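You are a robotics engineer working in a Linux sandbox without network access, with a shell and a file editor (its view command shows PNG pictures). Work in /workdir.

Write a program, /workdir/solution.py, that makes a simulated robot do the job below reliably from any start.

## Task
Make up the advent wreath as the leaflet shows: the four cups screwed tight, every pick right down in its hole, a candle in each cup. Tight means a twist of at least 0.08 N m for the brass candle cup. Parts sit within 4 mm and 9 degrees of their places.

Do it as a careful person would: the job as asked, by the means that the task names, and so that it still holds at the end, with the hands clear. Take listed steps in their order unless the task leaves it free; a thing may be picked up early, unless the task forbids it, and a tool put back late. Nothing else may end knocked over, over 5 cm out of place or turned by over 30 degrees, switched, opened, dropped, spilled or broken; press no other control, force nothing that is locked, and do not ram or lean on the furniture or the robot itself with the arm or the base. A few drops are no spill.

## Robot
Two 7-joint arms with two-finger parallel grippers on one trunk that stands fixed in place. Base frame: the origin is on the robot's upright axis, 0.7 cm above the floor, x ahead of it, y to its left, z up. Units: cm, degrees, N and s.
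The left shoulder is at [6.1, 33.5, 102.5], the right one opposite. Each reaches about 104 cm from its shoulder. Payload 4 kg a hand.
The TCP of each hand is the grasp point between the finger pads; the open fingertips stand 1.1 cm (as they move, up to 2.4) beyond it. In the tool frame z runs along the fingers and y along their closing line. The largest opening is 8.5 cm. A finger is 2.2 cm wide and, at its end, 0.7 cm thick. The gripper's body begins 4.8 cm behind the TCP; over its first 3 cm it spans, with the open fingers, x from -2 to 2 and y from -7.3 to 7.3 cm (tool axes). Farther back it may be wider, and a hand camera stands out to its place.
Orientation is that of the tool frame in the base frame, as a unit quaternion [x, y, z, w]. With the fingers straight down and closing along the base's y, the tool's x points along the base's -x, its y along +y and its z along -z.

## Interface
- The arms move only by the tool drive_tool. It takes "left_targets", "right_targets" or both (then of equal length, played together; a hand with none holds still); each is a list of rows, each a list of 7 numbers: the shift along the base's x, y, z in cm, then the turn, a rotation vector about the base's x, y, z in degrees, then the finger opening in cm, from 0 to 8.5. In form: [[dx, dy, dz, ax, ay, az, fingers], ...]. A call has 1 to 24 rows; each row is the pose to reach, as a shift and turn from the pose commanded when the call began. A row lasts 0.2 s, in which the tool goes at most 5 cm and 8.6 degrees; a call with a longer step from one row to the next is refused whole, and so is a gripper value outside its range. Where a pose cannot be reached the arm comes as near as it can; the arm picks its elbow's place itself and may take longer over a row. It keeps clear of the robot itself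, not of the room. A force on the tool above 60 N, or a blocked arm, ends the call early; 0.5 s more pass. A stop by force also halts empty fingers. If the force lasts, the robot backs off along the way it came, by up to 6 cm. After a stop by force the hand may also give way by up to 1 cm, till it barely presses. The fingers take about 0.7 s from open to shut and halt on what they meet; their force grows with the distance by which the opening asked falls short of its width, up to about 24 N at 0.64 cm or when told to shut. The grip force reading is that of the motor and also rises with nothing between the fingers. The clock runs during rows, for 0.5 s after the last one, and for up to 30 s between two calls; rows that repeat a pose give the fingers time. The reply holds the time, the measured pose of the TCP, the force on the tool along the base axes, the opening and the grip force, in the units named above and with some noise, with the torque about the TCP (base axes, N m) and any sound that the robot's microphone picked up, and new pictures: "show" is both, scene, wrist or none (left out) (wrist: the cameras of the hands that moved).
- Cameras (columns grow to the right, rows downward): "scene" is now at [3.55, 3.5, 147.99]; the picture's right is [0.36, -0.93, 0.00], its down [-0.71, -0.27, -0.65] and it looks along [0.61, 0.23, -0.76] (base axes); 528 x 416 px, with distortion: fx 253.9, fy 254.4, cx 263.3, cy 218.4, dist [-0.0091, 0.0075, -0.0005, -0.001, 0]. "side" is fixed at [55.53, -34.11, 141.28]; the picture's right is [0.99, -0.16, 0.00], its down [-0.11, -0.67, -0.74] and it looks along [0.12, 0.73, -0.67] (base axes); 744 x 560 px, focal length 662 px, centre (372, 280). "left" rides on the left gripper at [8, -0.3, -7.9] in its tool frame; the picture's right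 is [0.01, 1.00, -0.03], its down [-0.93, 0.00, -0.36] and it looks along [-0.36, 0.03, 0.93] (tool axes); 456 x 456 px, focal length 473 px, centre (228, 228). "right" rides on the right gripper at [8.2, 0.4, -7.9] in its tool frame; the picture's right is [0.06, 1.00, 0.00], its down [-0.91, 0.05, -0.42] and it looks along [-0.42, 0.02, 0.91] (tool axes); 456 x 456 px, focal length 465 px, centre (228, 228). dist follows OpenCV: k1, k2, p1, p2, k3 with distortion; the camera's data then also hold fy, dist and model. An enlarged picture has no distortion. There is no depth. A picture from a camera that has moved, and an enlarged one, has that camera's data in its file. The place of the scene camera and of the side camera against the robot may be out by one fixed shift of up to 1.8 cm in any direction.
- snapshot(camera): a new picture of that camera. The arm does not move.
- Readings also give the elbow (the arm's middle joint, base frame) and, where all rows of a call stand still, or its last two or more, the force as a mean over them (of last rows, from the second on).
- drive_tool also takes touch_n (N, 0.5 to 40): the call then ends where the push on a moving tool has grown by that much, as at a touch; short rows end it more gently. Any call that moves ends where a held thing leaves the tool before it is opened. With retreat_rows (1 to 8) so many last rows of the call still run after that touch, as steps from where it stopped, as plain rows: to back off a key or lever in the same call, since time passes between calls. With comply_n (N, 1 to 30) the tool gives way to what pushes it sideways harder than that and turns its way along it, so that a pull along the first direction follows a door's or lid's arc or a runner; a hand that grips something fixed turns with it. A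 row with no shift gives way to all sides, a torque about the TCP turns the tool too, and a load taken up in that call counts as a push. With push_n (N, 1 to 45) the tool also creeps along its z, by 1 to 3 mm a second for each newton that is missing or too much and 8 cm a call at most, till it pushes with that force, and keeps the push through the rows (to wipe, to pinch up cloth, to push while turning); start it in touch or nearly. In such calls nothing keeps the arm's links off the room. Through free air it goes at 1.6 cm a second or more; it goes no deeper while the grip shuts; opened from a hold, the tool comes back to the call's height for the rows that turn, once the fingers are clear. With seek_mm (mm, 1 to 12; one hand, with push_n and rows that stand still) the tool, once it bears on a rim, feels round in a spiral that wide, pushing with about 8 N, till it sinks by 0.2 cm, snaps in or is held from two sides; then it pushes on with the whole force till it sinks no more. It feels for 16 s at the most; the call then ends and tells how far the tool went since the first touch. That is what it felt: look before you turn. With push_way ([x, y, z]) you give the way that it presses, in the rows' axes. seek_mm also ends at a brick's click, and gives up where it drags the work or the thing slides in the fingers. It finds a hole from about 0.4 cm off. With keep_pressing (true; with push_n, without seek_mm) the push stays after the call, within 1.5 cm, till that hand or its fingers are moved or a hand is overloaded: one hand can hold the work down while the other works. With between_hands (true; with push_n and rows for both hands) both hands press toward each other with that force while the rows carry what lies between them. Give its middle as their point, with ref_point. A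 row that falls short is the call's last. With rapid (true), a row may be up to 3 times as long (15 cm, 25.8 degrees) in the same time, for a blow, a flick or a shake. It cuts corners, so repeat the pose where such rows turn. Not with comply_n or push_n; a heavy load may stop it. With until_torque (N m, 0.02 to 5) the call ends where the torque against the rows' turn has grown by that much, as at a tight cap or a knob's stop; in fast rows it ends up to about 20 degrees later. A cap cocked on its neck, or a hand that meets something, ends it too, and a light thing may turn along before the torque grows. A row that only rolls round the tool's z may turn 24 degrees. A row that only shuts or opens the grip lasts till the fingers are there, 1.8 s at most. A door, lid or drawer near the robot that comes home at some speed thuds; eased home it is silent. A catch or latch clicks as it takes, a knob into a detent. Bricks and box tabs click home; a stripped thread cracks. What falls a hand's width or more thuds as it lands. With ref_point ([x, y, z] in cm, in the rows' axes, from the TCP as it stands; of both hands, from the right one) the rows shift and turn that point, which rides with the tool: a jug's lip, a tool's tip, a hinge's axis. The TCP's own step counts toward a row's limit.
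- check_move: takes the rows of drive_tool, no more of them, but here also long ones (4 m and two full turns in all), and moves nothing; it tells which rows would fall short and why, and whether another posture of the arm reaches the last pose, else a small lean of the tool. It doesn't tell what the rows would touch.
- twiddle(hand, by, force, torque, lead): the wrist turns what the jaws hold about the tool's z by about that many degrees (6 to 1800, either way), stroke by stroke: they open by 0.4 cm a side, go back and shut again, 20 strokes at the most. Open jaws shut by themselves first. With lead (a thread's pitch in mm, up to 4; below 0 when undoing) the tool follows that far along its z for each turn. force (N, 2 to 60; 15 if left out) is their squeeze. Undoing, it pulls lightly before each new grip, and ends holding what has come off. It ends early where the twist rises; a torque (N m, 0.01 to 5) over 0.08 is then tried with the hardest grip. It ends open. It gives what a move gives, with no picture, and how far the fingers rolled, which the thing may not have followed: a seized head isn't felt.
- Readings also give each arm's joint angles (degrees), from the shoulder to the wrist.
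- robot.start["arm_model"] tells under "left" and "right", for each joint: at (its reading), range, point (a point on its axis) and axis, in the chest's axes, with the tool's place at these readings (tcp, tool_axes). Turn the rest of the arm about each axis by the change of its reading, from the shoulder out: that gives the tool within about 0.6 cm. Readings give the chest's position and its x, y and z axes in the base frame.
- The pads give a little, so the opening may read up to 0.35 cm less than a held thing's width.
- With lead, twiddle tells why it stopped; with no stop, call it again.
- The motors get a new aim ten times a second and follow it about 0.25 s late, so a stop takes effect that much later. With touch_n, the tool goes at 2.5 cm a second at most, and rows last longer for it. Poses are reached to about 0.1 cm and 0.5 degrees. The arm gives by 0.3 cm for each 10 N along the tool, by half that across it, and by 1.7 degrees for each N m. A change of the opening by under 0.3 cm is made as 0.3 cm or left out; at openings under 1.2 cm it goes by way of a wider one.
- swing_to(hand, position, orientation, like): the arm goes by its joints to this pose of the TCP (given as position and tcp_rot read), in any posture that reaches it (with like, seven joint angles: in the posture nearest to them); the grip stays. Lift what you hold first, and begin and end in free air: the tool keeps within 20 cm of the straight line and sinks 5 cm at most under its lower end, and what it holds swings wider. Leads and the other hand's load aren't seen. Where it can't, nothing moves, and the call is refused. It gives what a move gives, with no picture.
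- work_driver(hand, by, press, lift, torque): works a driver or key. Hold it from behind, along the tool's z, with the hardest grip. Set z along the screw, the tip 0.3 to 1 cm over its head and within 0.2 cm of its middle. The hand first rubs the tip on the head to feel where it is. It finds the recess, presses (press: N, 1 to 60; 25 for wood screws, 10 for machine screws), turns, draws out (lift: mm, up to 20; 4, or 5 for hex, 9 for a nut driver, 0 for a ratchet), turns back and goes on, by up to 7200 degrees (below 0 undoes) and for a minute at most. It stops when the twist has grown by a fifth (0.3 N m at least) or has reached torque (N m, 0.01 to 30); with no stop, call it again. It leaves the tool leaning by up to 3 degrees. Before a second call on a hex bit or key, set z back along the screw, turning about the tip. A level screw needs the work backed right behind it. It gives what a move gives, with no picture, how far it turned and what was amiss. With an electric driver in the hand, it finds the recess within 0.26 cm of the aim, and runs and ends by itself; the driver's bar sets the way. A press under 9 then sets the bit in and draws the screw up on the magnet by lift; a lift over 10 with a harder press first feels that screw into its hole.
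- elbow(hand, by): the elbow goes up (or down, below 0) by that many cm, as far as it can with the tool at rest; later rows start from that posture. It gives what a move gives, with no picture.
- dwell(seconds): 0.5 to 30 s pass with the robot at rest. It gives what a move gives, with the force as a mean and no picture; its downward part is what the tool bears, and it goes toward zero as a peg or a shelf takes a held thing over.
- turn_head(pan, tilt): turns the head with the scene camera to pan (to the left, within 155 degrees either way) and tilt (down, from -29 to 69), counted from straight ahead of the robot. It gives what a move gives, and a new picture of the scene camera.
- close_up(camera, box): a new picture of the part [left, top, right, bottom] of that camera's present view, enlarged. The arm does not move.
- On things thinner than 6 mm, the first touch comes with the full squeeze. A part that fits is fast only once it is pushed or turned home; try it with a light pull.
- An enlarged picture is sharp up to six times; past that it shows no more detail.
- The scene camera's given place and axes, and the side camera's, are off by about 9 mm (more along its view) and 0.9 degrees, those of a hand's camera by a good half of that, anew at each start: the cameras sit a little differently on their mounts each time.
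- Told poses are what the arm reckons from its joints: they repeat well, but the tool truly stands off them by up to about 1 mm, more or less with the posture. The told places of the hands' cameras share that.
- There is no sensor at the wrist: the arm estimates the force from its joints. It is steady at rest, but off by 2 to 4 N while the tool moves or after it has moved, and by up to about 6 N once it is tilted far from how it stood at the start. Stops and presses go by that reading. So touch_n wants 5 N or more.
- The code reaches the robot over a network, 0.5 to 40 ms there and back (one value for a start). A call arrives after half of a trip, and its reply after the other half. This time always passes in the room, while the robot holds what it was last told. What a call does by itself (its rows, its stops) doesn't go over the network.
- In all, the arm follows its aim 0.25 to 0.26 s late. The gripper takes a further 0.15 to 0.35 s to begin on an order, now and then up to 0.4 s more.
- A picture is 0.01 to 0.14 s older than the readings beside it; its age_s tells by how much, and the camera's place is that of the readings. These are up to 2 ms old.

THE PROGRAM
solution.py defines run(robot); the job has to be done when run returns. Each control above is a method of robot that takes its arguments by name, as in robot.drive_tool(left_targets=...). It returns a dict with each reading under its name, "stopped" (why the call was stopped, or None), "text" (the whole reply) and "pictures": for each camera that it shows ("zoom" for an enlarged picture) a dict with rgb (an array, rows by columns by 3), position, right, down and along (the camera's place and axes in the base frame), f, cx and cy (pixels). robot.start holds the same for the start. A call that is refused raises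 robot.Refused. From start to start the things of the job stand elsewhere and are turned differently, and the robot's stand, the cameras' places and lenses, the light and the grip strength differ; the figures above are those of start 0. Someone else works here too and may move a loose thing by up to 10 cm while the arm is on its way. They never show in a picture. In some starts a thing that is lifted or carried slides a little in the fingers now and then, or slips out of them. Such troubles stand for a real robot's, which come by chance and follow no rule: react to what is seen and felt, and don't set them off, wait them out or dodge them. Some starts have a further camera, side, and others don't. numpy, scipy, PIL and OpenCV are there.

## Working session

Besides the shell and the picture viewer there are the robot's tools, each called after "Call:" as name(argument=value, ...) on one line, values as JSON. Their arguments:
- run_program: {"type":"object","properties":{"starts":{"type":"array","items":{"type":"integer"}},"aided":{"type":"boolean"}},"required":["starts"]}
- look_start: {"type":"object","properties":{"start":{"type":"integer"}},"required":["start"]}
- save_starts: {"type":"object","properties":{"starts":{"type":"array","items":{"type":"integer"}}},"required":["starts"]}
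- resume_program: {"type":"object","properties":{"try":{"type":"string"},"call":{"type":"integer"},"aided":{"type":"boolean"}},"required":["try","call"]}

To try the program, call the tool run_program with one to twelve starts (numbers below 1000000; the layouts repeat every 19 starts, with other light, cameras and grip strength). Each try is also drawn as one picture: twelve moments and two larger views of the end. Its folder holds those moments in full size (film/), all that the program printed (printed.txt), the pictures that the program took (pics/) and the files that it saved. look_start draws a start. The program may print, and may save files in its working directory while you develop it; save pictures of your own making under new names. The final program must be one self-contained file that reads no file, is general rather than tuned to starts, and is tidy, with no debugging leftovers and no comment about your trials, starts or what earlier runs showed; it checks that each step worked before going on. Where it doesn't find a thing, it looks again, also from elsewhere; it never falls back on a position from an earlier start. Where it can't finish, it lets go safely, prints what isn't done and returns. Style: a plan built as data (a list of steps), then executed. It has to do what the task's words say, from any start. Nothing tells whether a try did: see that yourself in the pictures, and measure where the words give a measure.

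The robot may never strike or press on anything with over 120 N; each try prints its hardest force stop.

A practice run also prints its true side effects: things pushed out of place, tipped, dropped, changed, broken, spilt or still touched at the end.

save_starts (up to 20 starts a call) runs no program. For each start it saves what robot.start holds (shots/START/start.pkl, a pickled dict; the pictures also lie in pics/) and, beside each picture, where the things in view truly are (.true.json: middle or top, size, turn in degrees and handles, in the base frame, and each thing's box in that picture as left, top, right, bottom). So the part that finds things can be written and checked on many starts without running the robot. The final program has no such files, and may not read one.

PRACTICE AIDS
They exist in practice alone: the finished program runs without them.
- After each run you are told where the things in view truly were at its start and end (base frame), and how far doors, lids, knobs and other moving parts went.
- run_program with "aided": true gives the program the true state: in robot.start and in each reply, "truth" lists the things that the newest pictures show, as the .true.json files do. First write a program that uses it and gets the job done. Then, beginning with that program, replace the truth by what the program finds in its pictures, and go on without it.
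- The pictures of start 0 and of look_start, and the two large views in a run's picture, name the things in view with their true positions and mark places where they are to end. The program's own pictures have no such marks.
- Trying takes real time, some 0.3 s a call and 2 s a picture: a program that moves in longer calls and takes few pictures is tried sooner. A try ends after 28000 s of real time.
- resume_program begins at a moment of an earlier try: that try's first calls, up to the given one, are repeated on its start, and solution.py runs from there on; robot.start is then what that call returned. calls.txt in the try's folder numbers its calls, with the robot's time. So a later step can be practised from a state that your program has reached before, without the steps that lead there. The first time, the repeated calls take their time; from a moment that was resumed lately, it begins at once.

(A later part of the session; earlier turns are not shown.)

```bash
cd /workdir && sed -n 1200,1560p solution.py
```

```text
    lean = next(rest for rest in SHAPES[part.kind].rests
                if angle_between(part.axis, UP) - rest < 112)
    lying = turn(lean * np.cross(UP, circle(1.0, 12))) @ UP
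    axes += sorted(lying, key=lambda axis: axis @ goal.foot)
    for axis, spot in product(axes, bench.free_spots()):
        rest = replace(part, axis=axis).put_on(spot)
        first = plan_transfer(bench, arms, part, rest, range(-170, 171, 10))
        if first and plan_transfer(bench, arms, rest, goal):
            return first
    return None


def loose_grip(part, point, axes):
    """The tool with these axes round that point of the part, and the width that it closes on."""
    across, along, _ = ((part.skin(24) - point) @ axes).T
    ends = np.percentile(along[abs(across) < 1.4], [0, 100])
    width = np.ptp(ends)
    pose = Pose(point + axes @ [0, ends.mean(), 1.0 - fingertip_reach(width)], axes)
    too_low = part.lowest + 0.3 - pose.apply(finger_points(width))[..., 2].min()
    return pose.shifted(np.clip(too_low, 0, 0.6) * UP), width


def plan_rescue(bench, arms, part):
    """A way to lift a fallen part out of a tight spot, closing on it in any direction, or None.

    It is put down with its top toward the robot, as far as that can be done."""
    if part.upright:
        return None
    rests = []
    for spot, angle in product(bench.free_spots(), range(-180, 180, 30)):
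        rest = replace(part, axis=turn(angle * UP) @ part.axis).put_on(spot)
        if part.distance(spot) > 2 and bench.clearance(rest.skin()) > 0.3:
            rests.append((10 + 10 * rest.axis[:2] @ unit(spot[:2]), angle, rest))
    rests.sort(key=lambda option: option[0])
    best = None
    for point, azimuth, lean in product(part.anchors, range(0, 360, 15),
                                        [0 * UP, *circle(12, 6), *circle(26, 12), *circle(40, 12)]):
        take, width = loose_grip(part, point, turn(lean) @ tool_axes(azimuth))
        arm = min(arms, key=lambda arm: arm.strain(take))
        cost = arm.strain(take) + 3 * width
        if cost > (best.cost if best else 50) or width > 1.6 * part.width:
            continue
        cost += crampedness(room_for(bench, [take], width + part.leeway)[0])
        for askew, angle, rest in rests:
            if cost + askew >= (best.cost if best else np.inf):
                break
            give = take.turned(angle * UP, part.foot).shifted(rest.foot - part.foot)
            total = (cost + askew + arm.strain(give)
                     + crampedness(room_for(bench, [give], width + 1)[0]))
            if total < (best.cost if best else np.inf):
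                best = Transfer(total, arm, take, give, width, rest)
    return best


def plan_handling(bench, arms, part, goal):
    """The part's next move toward its goal, by the first arm if it can, or None."""
    bench = bench.without(part)
    return (plan_transfer(bench, arms[:1], part, goal) or plan_transfer(bench, arms[1:], part, goal)
            or plan_regrip(bench, arms, part, goal) or plan_rescue(bench, arms, part))


@dataclass
class Strokes:
    """Turns a cup clockwise about its own axis, whichever way the fingers lean."""
    arm: Arm
    cup: Part
    start: Pose
    sweep: float            # of one stroke
    turned: float = 0.0     # since the cup was set on its stud
    angle: float = 0.0      # within the present stroke
    idle_twists: list = field(default_factory=list)     # torque readings with no load

    def pose(self, angle, lift=0.0):
        sunk = min(THREAD_PITCH * self.turned / 360, THREAD_LENGTH)
        return self.start.turned(-angle * UP, self.cup.foot).shifted((lift - sunk) * UP)

    def arc(self, end, lift=0.0):
        pace = 120 / max(15, self.start.lean)
        count = int(np.ceil(abs(end - self.angle) / pace))
        return [self.pose(angle, lift) for angle in np.linspace(self.angle, end, count + 1)]

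    def turn_to(self, end, **options):
        arm = self.arm
        arm.follow(self.arc(end) + [self.pose(end)], **options)
        now = arm.lean_and_twist(self.start)[1] - arm.lean_and_twist(arm.aim)[1]
        self.turned, self.angle = self.turned + max(now - self.angle, 1), now
        if arm.width < 0.75 * self.cup.width:
            raise Setback("the fingers have slipped off the cup")

    def regrip(self):
        self.arm.fingers(self.cup.width + 2.0)
        self.arm.follow(self.arc(0, lift=0.4) + 2 * [self.pose(0)])
        self.arm.fingers(0)
        self.angle = 0.0

    def stands_fast(self):
        """Twists on in small steps, and tells whether the cup withstands that.

        A tight cup pries the jaws apart with its facets, which takes about 0.2 N m,
        or else it resists with so much that the noisy torque reading is sure to show it."""
        arm, narrowest, idle, loads = self.arm, self.arm.width, np.median(self.idle_twists), []
        for angle in np.arange(self.angle + 5, self.sweep + 1, 5):
            self.turn_to(angle)
            narrowest = min(narrowest, arm.width)
            loads.append(arm.twist - idle)
            if arm.width > narrowest + 0.06 or sum(loads[-3:]) > 1:
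                return True
            if 5 * len(loads) >= PROOF_ANGLE and sum(loads[-2:]) < 0.3:
                break
        self.idle_twists += list(idle + loads)
        return False

    def run_down(self):
        while self.turned < MOST_TURNING:
            nearly_down = self.turned >= LEAST_TURNING
            if self.sweep - self.angle < (PROOF_ANGLE if nearly_down else 15):
                self.regrip()
            self.idle_twists.append(self.arm.twist)
            if nearly_down and self.stands_fast():
                return
            self.turn_to(self.sweep, until_torque=0.2 if nearly_down else 0.35)
            if self.turned < LEAST_TURNING:
                self.idle_twists.append(self.arm.twist)
        raise Setback("the cup does not get tight")


def plan_strokes(bench, arms, cup):
    """The strokes with the widest sweep and the least lean that there is room for."""
    bench, options = bench.without(cup), []
    for arm, tilt in product(arms, range(0, 46, 5)):
        widest = 130 if tilt <= 10 else 70
        angles = np.arange(-widest, widest + 1, 10.0)
        poses = [grip_pose(cup, arm.bearing(cup.foot) + angle, tilt) for angle in angles]
        free = room_for(bench, poses, cup.width + 2.0) > 0.4
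        free &= [np.isfinite(arm.strain(pose.shifted(2 * unit(pose.wrist - arm.shoulder))))
                 and np.isfinite(arm.strain(pose.shifted(5 * UP))) for pose in poses]
        start = angles[~free & (angles >= 0)].min(initial=widest + 10) - 10
        end = angles[~free & (angles <= 0)].max(initial=-widest - 10) + 10
        if start - end > PROOF_ANGLE:
            cost = 600 / (start - end) + (tilt / 20) ** 2
            options.append((cost, Strokes(arm, cup, poses[list(angles).index(start)], start - end)))
    if not options:
        raise Setback("there is no room to turn the cup")
    return min(options, key=lambda option: option[0])[1]


def first_clear(bench, arm, options, room):
    """The clear poses among the (cost, pose) options, the cheapest first."""
    for cost, pose in sorted(options, key=lambda option: option[0]):
        if np.isfinite(cost) and bench.clearance(pose.apply(arm.bulk())) > room:
            yield pose


def plan_view(bench, arm, target, distance, other=None):
    """A pose from which the hand looks down at the target; well apart from the other view."""
    options = []
    for aside, tilt, roll in product(range(-60, 61, 30), range(-16, 57, 8), range(-90, 91, 45)):
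        pose = arm.viewpoint(target, distance, tool_axes(arm.bearing(target) + aside, tilt, roll))
        way = arm.camera(pose).axes[:, 2]
        cost = (angle_between(way, -UP) / (25 if other else 10)) ** 2 + 0.5 * arm.strain(pose)
        if other:
            cost += ((angle_between(way, other.pose.axes[:, 2]) - 32) / 7) ** 2
        options.append((cost, pose))
    return next(first_clear(bench, arm, options, 2.0), None)


def plan_sighting(bench, arm, pose, target):
    """A pose near this one from which the camera sees the target past the held part, or None."""
    options = []
    for offset in product(range(-3, 7, 3), range(-6, 7, 2), range(6, 23, 2)):
        there = Pose(target - pose.axes @ offset, pose.axes)
        way = there.place - pose.place
        options.append((way[2] + 0.3 * norm(way), arm.leaned_into_reach(there, target)))
    for there in first_clear(bench, arm, options, 1.2):
        view = arm.view_from(there)
        if (angle_between(view.pose.place - target, UP) < 50 and np.isfinite(arm.strain(there))
                and view.shows(target + np.vstack([circle(2.4, 8), circle(1, 4)])).all()):
            return there
    return None


class Search:
    """Keeps the odds of where a seat truly is, as an offset from where it was seen."""

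    def __init__(self, along, lever):
        """A part that swings in the fingers takes its foot along that way, by that lever."""
        cells = np.mgrid[-1.2:1.21:0.04, -1.2:1.21:0.04].T
        self.offsets = np.dstack([cells, np.zeros(cells.shape[:2])])
        local = self.offsets @ np.array([along, np.cross(UP, along)]).T
        self.odds = sum(share / np.prod(spread) * np.exp(-0.5 * norm(local / spread) ** 2)
                        for share, spread in ((0.7, (0.12, 0.1)), (0.15, (0.3, 0.3)),
                                              (0.15, (0.15 + 0.06 * lever, 0.12))))

    def likeliest(self):
        catch = blurred(self.odds, 1.5)
        return self.offsets[np.unravel_index(catch.argmax(), catch.shape)]

    def missed(self, offset):
        self.odds *= 1 - 0.9 * np.exp(-(norm((self.offsets - offset)[..., :2]) / 0.11) ** 3)


# ---------------------------------------------------------------- the job
TRIES = 10              # for each step of the plan
MOST_TOUCHES = 50       # in feeling for a seat
LIGHT_TOUCH = 0.33      # aiming so far below a surface presses too little to swing a held pick
# Where to look for parts: (distance from the slice's middle, angle from the leaflet's side).
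LOOKOUTS = [(24, 70), (24, 122), (18, 180), (22, -125), (22, -70)]
FURTHER_LOOKOUTS = [(0, 0), (14, -45), (34, -90), (32, -140), (28, 180), (16, -155), (16, 150),
                    (36, 140), (38, 105), (38, 70), (16, 95), (14, 45)]


@dataclass(frozen=True)
class Hold:
    """How things were when the fingers had just closed on a part."""
    pose: Pose
    load: Part
    view: View


class Job:
    def __init__(self, robot):
        readings = dict(robot.start)
        self.arms = [Arm(robot, name, readings) for name in ("left", "right")]
        self.arm = self.arms[0]     # the one at work; the other waits at home
        self.has_side_camera = "side" in robot.start["pictures"]
        self.bench = None
        self.hold = None
        self.turned = 0.0           # how far the cup that was taken last has been screwed on
        self.snags = []             # where parts were when they were gone for

    def carry_out(self, action, *arguments):
        """Does one step of the plan, trying anew after a setback; tells whether it is done."""
        for attempt in range(TRIES):
            try:
                if attempt:
                    self.recover()
                getattr(self, action)(*arguments)
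                return True
            except Setback as setback:
                print(f"{action}: {setback}")
        return False

    def recover(self):
        """Empties the hand, then looks anew at where it was and at the slice."""
        if self.bench:
            spot = np.r_[self.arm.pose.place[:2], self.bench.slice.centre[2]]
            self.empty_hand()
            self.go_home()
            if all(arm.wood_colour is not None for arm in self.arms):
                self.bench.note(self.look_at_slice())
                self.look_round([spot], lambda: True)

    def finish(self):
        if self.bench:
            for action in (self.empty_hand, self.put_down_here, self.go_home):
                try:
                    action()
                except Setback as setback:
                    print(f"{action.__name__}: {setback}")

    # ---- getting about
    @property
    def working_arm_first(self):
        return sorted(self.arms, key=lambda arm: arm is not self.arm)

    def nearest_arm(self, spot):
        return min(self.arms, key=lambda arm: norm(spot - arm.shoulder) - 6 * (arm is self.arm))

    def travel(self, goal, ignore=None):
        """Goes up, across and down to the pose, no higher than it takes to clear everything."""
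        arm, bench, options = self.arm, self.bench.without(ignore) if ignore else self.bench, []
        for extra in np.arange(0, 21, 1.5):
            height = max(arm.pose.place[2], goal.place[2]) + extra
            start, end = [arm.raised(pose, height - pose.place[2]) for pose in (arm.pose, goal)]
            way = np.array([pose.apply(arm.bulk()) for pose in arm.line(start, end, 1.5)])
            room = bench.clearance(way).min()
            options.append((min(room, 1.4) - 0.02 * extra, start, end))
            if room > 1.4:
                break
        arm.move(*max(options, key=lambda option: option[0])[1:], goal)

    def is_wound_up(self):
        """Whether the arm's joints have strayed far from the plain elbow-up posture."""
        return abs(self.arm.reading("joint angles") - self.arm.posture(self.arm.pose)).max() > 45

    def go_home(self):
        if norm(self.arm.pose.place - self.arm.home.place) > 1:
            try:
                self.travel(self.arm.home)
            except Setback:
                if self.bench.clearance(self.arm.pose.apply(self.arm.bulk())) < 6:
                    raise
                self.arm.swing_home()
        if self.is_wound_up():
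            self.arm.swing_home()

    def use(self, arm):
        if arm is not self.arm or self.is_wound_up():
            self.go_home()
        self.arm = arm

    # ---- looking
    def look_at(self, target, distance, other=None):
        """A picture of the target from above, by the working hand if it can get there."""
        for further, arm in product((0, 5, 10), self.working_arm_first):
            pose = plan_view(self.bench, arm, target, distance + further, other)
            if pose:
                if arm is not self.arm:
                    self.use(arm)
                arm.opening = MAX_OPENING
                self.travel(pose)
                return arm.look()
        raise Setback("neither hand can look there")

    def look_at_slice(self, radius=0.0, angle=0.0):
        """A picture of the slice round that point of it; its place is brought up to date."""
        for distance, aside in [(34, 0), (42, 0), *product([42], circle(9, 3))]:
            view = self.look_at(self.bench.slice.at(radius, angle) + aside, distance)
            if self.bench.relocate(view, self.bench.slice.centre, 15):
                return view
        raise Setback("the slice is out of sight")

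    def look_round(self, spots, wanted):
        """Looks for parts at one spot after another, for as long as that is wanted."""
        for spot in spots:
            if not wanted():
                break
            if plan_view(self.bench, self.nearest_arm(spot), spot, 38):
                self.use(self.nearest_arm(spot))
                self.bench.note(self.look_at(spot, 38))

    def hunt(self, kinds, lookouts):
        spots = [self.bench.slice.at(*lookout) for lookout in lookouts]
        self.look_round(spots, lambda: any(map(self.bench.lacks, kinds)))

    def inspect(self, part):
        """The part as two close pictures show it; each new try looks from another distance."""
        wood, distance = self.bench.slice, 20 + 4 * (self.snags_at(part) % 3)
        self.snags.append(part.middle)
        first = self.look_at(part.middle, distance)
        views = [first, self.bench.past_slice(self.look_at(part.middle, distance, first), part)]
        self.bench.note(first)
        self.bench.forget(part)
        levels = wood.table_height + wood.scale * np.array([0, 0.5, 1, 1.5]) * SLICE_THICKNESS
        for pixel in sorted(blobs(first, part), key=lambda pixel: norm(pixel - first.centre))[:2]:
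            found = recognise(views, part, pixel, levels)
            if found and all(norm(found.middle - other.middle) > 2 for other in self.bench.seated):
                self.bench.add(found)
                if norm(found.middle - part.middle) < 7:
                    return found
        raise Setback(f"the {part.kind} is no longer where it was")

    # ---- the steps that find things
    def wide_views(self):
        """Pictures of the whole table from one camera and direction after another."""
        yield "scene", self.arm.call("snapshot", camera="scene")
        if self.has_side_camera:
            yield "side", self.arm.call("snapshot", camera="side")
        for pan in (0, 30, -30):
            yield "scene", self.arm.call("turn_head", pan=pan, tilt=48)
        for arm, inward in product(self.arms, (20, 50)):
```

```bash
cd /workdir && sed -n 1560,1842p solution.py
```

```text
        for arm, inward in product(self.arms, (20, 50)):
            arm.move(Pose(arm.home.place + [6, 0, 14], tool_axes(-arm.side * inward, 60)))
            try:
                yield arm.name, arm.call("snapshot", camera=arm.name)
            finally:
                arm.move(arm.home)

    def find_slice(self):
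        for arm in self.arms:
            arm.swing_home()
        with closing(self.wide_views()) as replies:
            for camera, reply in replies:
                view = View.of(reply["pictures"][camera])
                for near in view.on_level(warm_patches(view), WORK_HEIGHT):
                    if view.pixels_per_cm(near) < 1:
                        continue
                    zoom = self.arm.call("close_up", camera=camera, box=view.box_round(near, 15))
                    wood = spot_slice(View.of(zoom["pictures"]["zoom"]), near)
                    if wood:
                        self.bench = Bench(wood)
                        return
        raise Setback("no camera shows the slice")

    def gauge_slice(self, hand):
        """Measures the slice, the leaflet and the hand's own camera by looks from all sides."""
        self.use(next(arm for arm in self.arms if arm.name == hand))
        arm, bench, sightings = self.arm, self.bench, []
        for aside, tilt, roll, distance in ((0, 24, 0, 42), (0, 24, 70, 30), (0, 24, -70, 30),
                                            (0, 50, 0, 26), (40, 30, 0, 23), (-40, 30, 0, 23)):
            azimuth = arm.bearing(bench.slice.centre) + aside
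            target = bench.slice.centre + 3 * bool(roll) * heading(azimuth + roll)
            pose = arm.viewpoint(target, distance, tool_axes(azimuth, tilt, roll))
            self.travel(arm.leaned_into_reach(pose, target))
            picture = arm.picture()
            holes = sight_holes(picture, bench.slice)
            if holes:
                sightings.append((picture, *holes))
            elif not sightings:
                self.go_home()
                self.find_slice()
                raise Setback("the slice was not under the hand")
            bench.slice, correction, misfit = adjust(sightings, bench.slice)
            views = [replace(view, pose=view.pose @ correction) for view, _, _ in sightings]
            colour = wood_colour(views, bench.slice)
            views = [replace(view, wood=colour) for view in views]
            bench.leaflet = find_leaflet(views, bench.slice) or bench.leaflet
        if len(sightings) < 4 or misfit > 5:
            raise Setback("the pictures of the slice do not agree")
        arm.correction, arm.wood_colour = correction, colour

    def survey(self):
        """Finds the loose parts, their racks and the leaflet's ends."""
        bench, wood = self.bench, self.bench.slice
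        back = azimuth_of(bench.leaflet.axes[:, 0] if bench.leaflet else wood.centre)
        bench.slice = replace(wood, yaw=back + wrap(wood.yaw - back, 90.0))
        views = [self.look_at(wood.centre, 38)]
        for distance, angle in LOOKOUTS[::-1]:
            spot = wood.centre + distance * heading(back + angle)
            self.use(self.nearest_arm(spot))
            views.append(self.look_at(spot, 38))
        bench.leaflet = find_leaflet(views, wood) or bench.leaflet
        for view in views:
            bench.note(view)
        self.hunt(SHAPES, FURTHER_LOOKOUTS)

    # ---- handling one part
    def grip(self, part, pose, width):
        arm = self.arm
        arm.opening = width + part.leeway
        self.travel(pose.shifted(4.5 * pose.way_out), part)
        view = self.bench.past_slice(arm.look(), part)
        if part.upright and in_sight(view, part, 0.25):
            now = fitted(part, [view], SLIDE)
            if norm(now.middle - part.middle) > 0.7 or not is_there([view], now):
                raise Setback(f"the {part.kind} has been moved")
        if arm.feel(pose, 0.5) and norm(arm.pose.place - pose.place) > 0.5:
            raise Setback(f"the fingers met something on their way to the {part.kind}")
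        arm.fingers(0)
        if not 0.75 * part.width < arm.width < 1.2 * width:
            raise Setback(f"the fingers did not close on the {part.kind}")

    def take(self, part, transfer):
        arm = self.arm
        self.grip(part, transfer.take, transfer.width)
        arm.load = part.moved(arm.pose.inverse())
        arm.load.foot[1] = part.moved(transfer.take.inverse()).foot[1]
        self.hold, self.turned = Hold(arm.pose, arm.load, arm.look()), 0.0
        self.bench.forget(part)
        arm.move(arm.pose.shifted(3.5 * UP), step=0.7)
        self.check_hold()

    def check_hold(self):
        """Sees how the part sits in the fingers now, and returns the picture."""
        arm, load, view = self.arm, self.hold.load, self.arm.look()
        slid = 0 if load.unseen_slide else slippage(self.hold.view, view, load.moved(arm.pose))
        arm.load = load.shifted(-slid * UP @ arm.pose.axes)
        if slid > 0.65:
            raise Setback(f"the {arm.load.kind} has slid in the fingers")
        return view

    def over(self, place, axes):
        """The tool's pose with these axes that has the held part's foot at that place."""
        return Pose(place - axes @ self.arm.load.foot, axes)

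    def put_down(self, *poses):
        """Sets the held part down at the first of these poses of the tool that it goes down to."""
        arm = self.arm
        for pose in poses:
            self.travel(pose.shifted(3 * UP))
            arm.feel(pose.shifted(-0.5 * UP), 0.15)
            if (arm.pose.place - pose.place)[2] < 1:
                break
        self.bench.add(arm.held)
        arm.let_go()

    def put_down_here(self):
        arm = self.arm
        if arm.load:
            drop = arm.held.lowest - self.bench.slice.table_height
            arm.feel(arm.pose.shifted(-drop * UP), 0.3)
            arm.let_go()

    def empty_hand(self):
        """Puts a held part back where it was taken, or else on a spare spot."""
        arm = self.arm
        if arm.load:
            was = self.hold.load.moved(self.hold.pose)
            back, *spares = [self.over(part.foot, self.hold.pose.axes)
                             for part in (was, *map(was.put_on, self.bench.free_spots()))]
            arm.move(arm.raised(arm.pose, 3), step=1)
            self.put_down(back, *[pose for pose in spares if np.isfinite(arm.strain(pose))])
        elif arm.opening < MAX_OPENING:
            arm.let_go()

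    def sight_seat(self, seat, pose):
        """Measures the seat anew from close by, with the hand that holds its part."""
        bench = self.bench
        place = bench.slice.at(seat.radius, seat.angle)
        marks = np.array([mark for _, mark in bench.marks()])
        mark = marks[np.argmin(norm(marks - place) + 0.1 * norm(marks - bench.slice.centre))]
        lookout = plan_sighting(bench, self.arm, pose, mark + max(0, 2 * seat.height) * UP)
        if lookout:
            self.travel(lookout)
            if not bench.relocate(self.check_hold(), place, 2):
                raise Setback("the slice has been moved")

    def probe(self, pose, hover, lowest):
        """Lowers the tool gently between these heights over the pose; tells where it stops."""
        arm = self.arm
        start = pose.shifted(hover * UP)
        arm.move(arm.pose.shifted(max(0, (start.place - arm.pose.place)[2]) * UP), start)
        arm.feel(pose.shifted(lowest * UP), 0.05, force=5)
        return (arm.held.foot - pose.apply(arm.load.foot))[2]

    def sound(self, pose, height, lowest):
        """Probes downward in short strides, and tells the height at which it stops twice."""
        stopped = False
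        while height > lowest:
            stride = LIGHT_TOUCH if stopped else 0.8
            was, height = height, self.probe(pose, height + 0.25, height - stride)
            if stopped and abs(height - was) < 0.1:
                return height
            stopped = height > was - stride + 0.1
        raise Setback(f"the {self.arm.load.kind} meets nothing")

    def insert(self, seat, axes):
        """Feels for the seat with the held part and pushes it in; tells whether it is surely home.

        The first touch is made off centre, to learn the height of the seat's rim."""
        arm, goal = self.arm, self.bench.slice.seated(seat)
        depth = goal.scale * seat.depth
        hover = depth + 1.2 + goal.unseen_slide
        self.travel(self.over(goal.foot + (hover + 0.8) * UP, axes))
        self.check_hold()
        home = self.over(goal.foot, axes)
        rims = 2 * [self.sound(home.shifted(0.55 * axes[:, 1]), hover, depth - 1.2)]
        search = Search(np.cross(UP, axes[:, 1]), norm(goal.middle - goal.foot))
        for touches in range(MOST_TOUCHES):
            aim, rim = home.shifted(search.likeliest()), median_high(rims[-5:])
            rims.append(self.probe(aim, max(rims[-5:]) + 0.3, rim - LIGHT_TOUCH))
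            offset = arm.held.foot - goal.foot
            if rims[-1] < rim - 0.12:
                arm.feel(aim.shifted((rim - depth - 0.9) * UP), 0.13, force=9)
                sunk = rim - (arm.held.foot - goal.foot)[2]
                if sunk > seat.catch:
                    return touches < 12 and abs(sunk - goal.scale * seat.push) < 0.13
            search.missed(offset)
        raise Setback(f"{seat} does not go in")

    def release_into(self, seat, surely_home):
        part = self.bench.slice.seated(seat)
        self.bench.add(part)
        self.arm.let_go()
        if not surely_home:
            raise Setback(f"{seat} may not be right down")
        if not self.looks_right(seat):
            raise Setback(f"{seat} does not look right")
        self.bench.forget(part)

    def snags_at(self, part):
        return sum(norm(part.middle - snag) < 2 for snag in self.snags)

    def next_part(self, seat):
        """The part to take next: one that is in the way on the slice, else the handiest."""
        def rank(part):
            astray = self.bench.slice.is_under(part.middle)
            return self.snags_at(part) // 2, not astray, not part.upright, norm(part.foot[:2])

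        self.hunt([seat.kind], LOOKOUTS + FURTHER_LOOKOUTS)
        parts = [part for part in self.bench.loose if part.kind == seat.kind]
        if not parts:
            raise Setback(f"no {seat.kind} is to be found")
        return min(parts, key=rank)

    # ---- the steps that build the wreath
    def place(self, seat):
        bench = self.bench
        for _ in range(4):
            part, goal = self.next_part(seat), bench.slice.seated(seat)
            rough = plan_transfer(bench.without(part), self.arms, part, goal)
            self.use(rough.arm if rough else self.arm)
            part = self.inspect(part)
            if bench.holds(seat, part):
                bench.forget(part)
                break
            transfer = plan_handling(bench, self.working_arm_first, part, goal)
            if not transfer:
                raise Setback(f"there is no way to grip the {seat.kind}")
            if transfer.arm is not self.arm:
                self.use(transfer.arm)
            self.take(part, transfer)
            if transfer.goal is goal:
                self.sight_seat(seat, transfer.give)
                self.release_into(seat, self.insert(seat, transfer.give.axes))
                break
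            self.put_down(self.over(transfer.goal.foot, transfer.give.axes))
        else:
            raise Setback(f"the {seat.kind} does not stay as it is put down")
        bench.filled.append(seat)

    def looks_right(self, seat):
        """Whether a look from above, or else one from aside, shows the part in its seat."""
        return any(self.bench.shows_filled(self.look_at_slice(seat.radius * out, seat.angle), seat)
                   for out in (0.5, 1.0))

    def tighten(self, seat):
        self.make_sure([seat])
        cup = self.bench.slice.seated(replace(seat, height=THREAD_LENGTH))
        strokes = replace(plan_strokes(self.bench, self.arms, cup), turned=self.turned)
        self.use(strokes.arm)
        self.grip(cup, strokes.pose(0), cup.width)
        try:
            strokes.run_down()
        finally:
            self.turned = min(strokes.turned, LEAST_TURNING)
        self.arm.let_go()
        if not self.looks_right(seat):
            raise Setback(f"{seat} has come off its stud")

    def make_sure(self, seats):
        """Places anew each of these parts that a fresh look does not show in its seat."""
        bench, view = self.bench, self.look_at_slice()
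        for seat in [seat for seat in seats if seat in bench.filled]:
            if not (bench.shows_filled(view, seat) or self.looks_right(seat)):
                bench.filled.remove(seat)
                bench.add(bench.slice.seated(seat))
        for seat in seats:
            if seat not in bench.filled:
                self.place(seat)

    def check_wreath(self):
        self.make_sure(PICKS + CANDLES)


def run(robot):
    job, steps = Job(robot), list(PLAN)
    while steps and job.carry_out(*steps[0]):
        steps.pop(0)
    job.finish()
    for step in steps:
        print("Not done:", *step)
    if not steps:
        print("The wreath is made up.")
```

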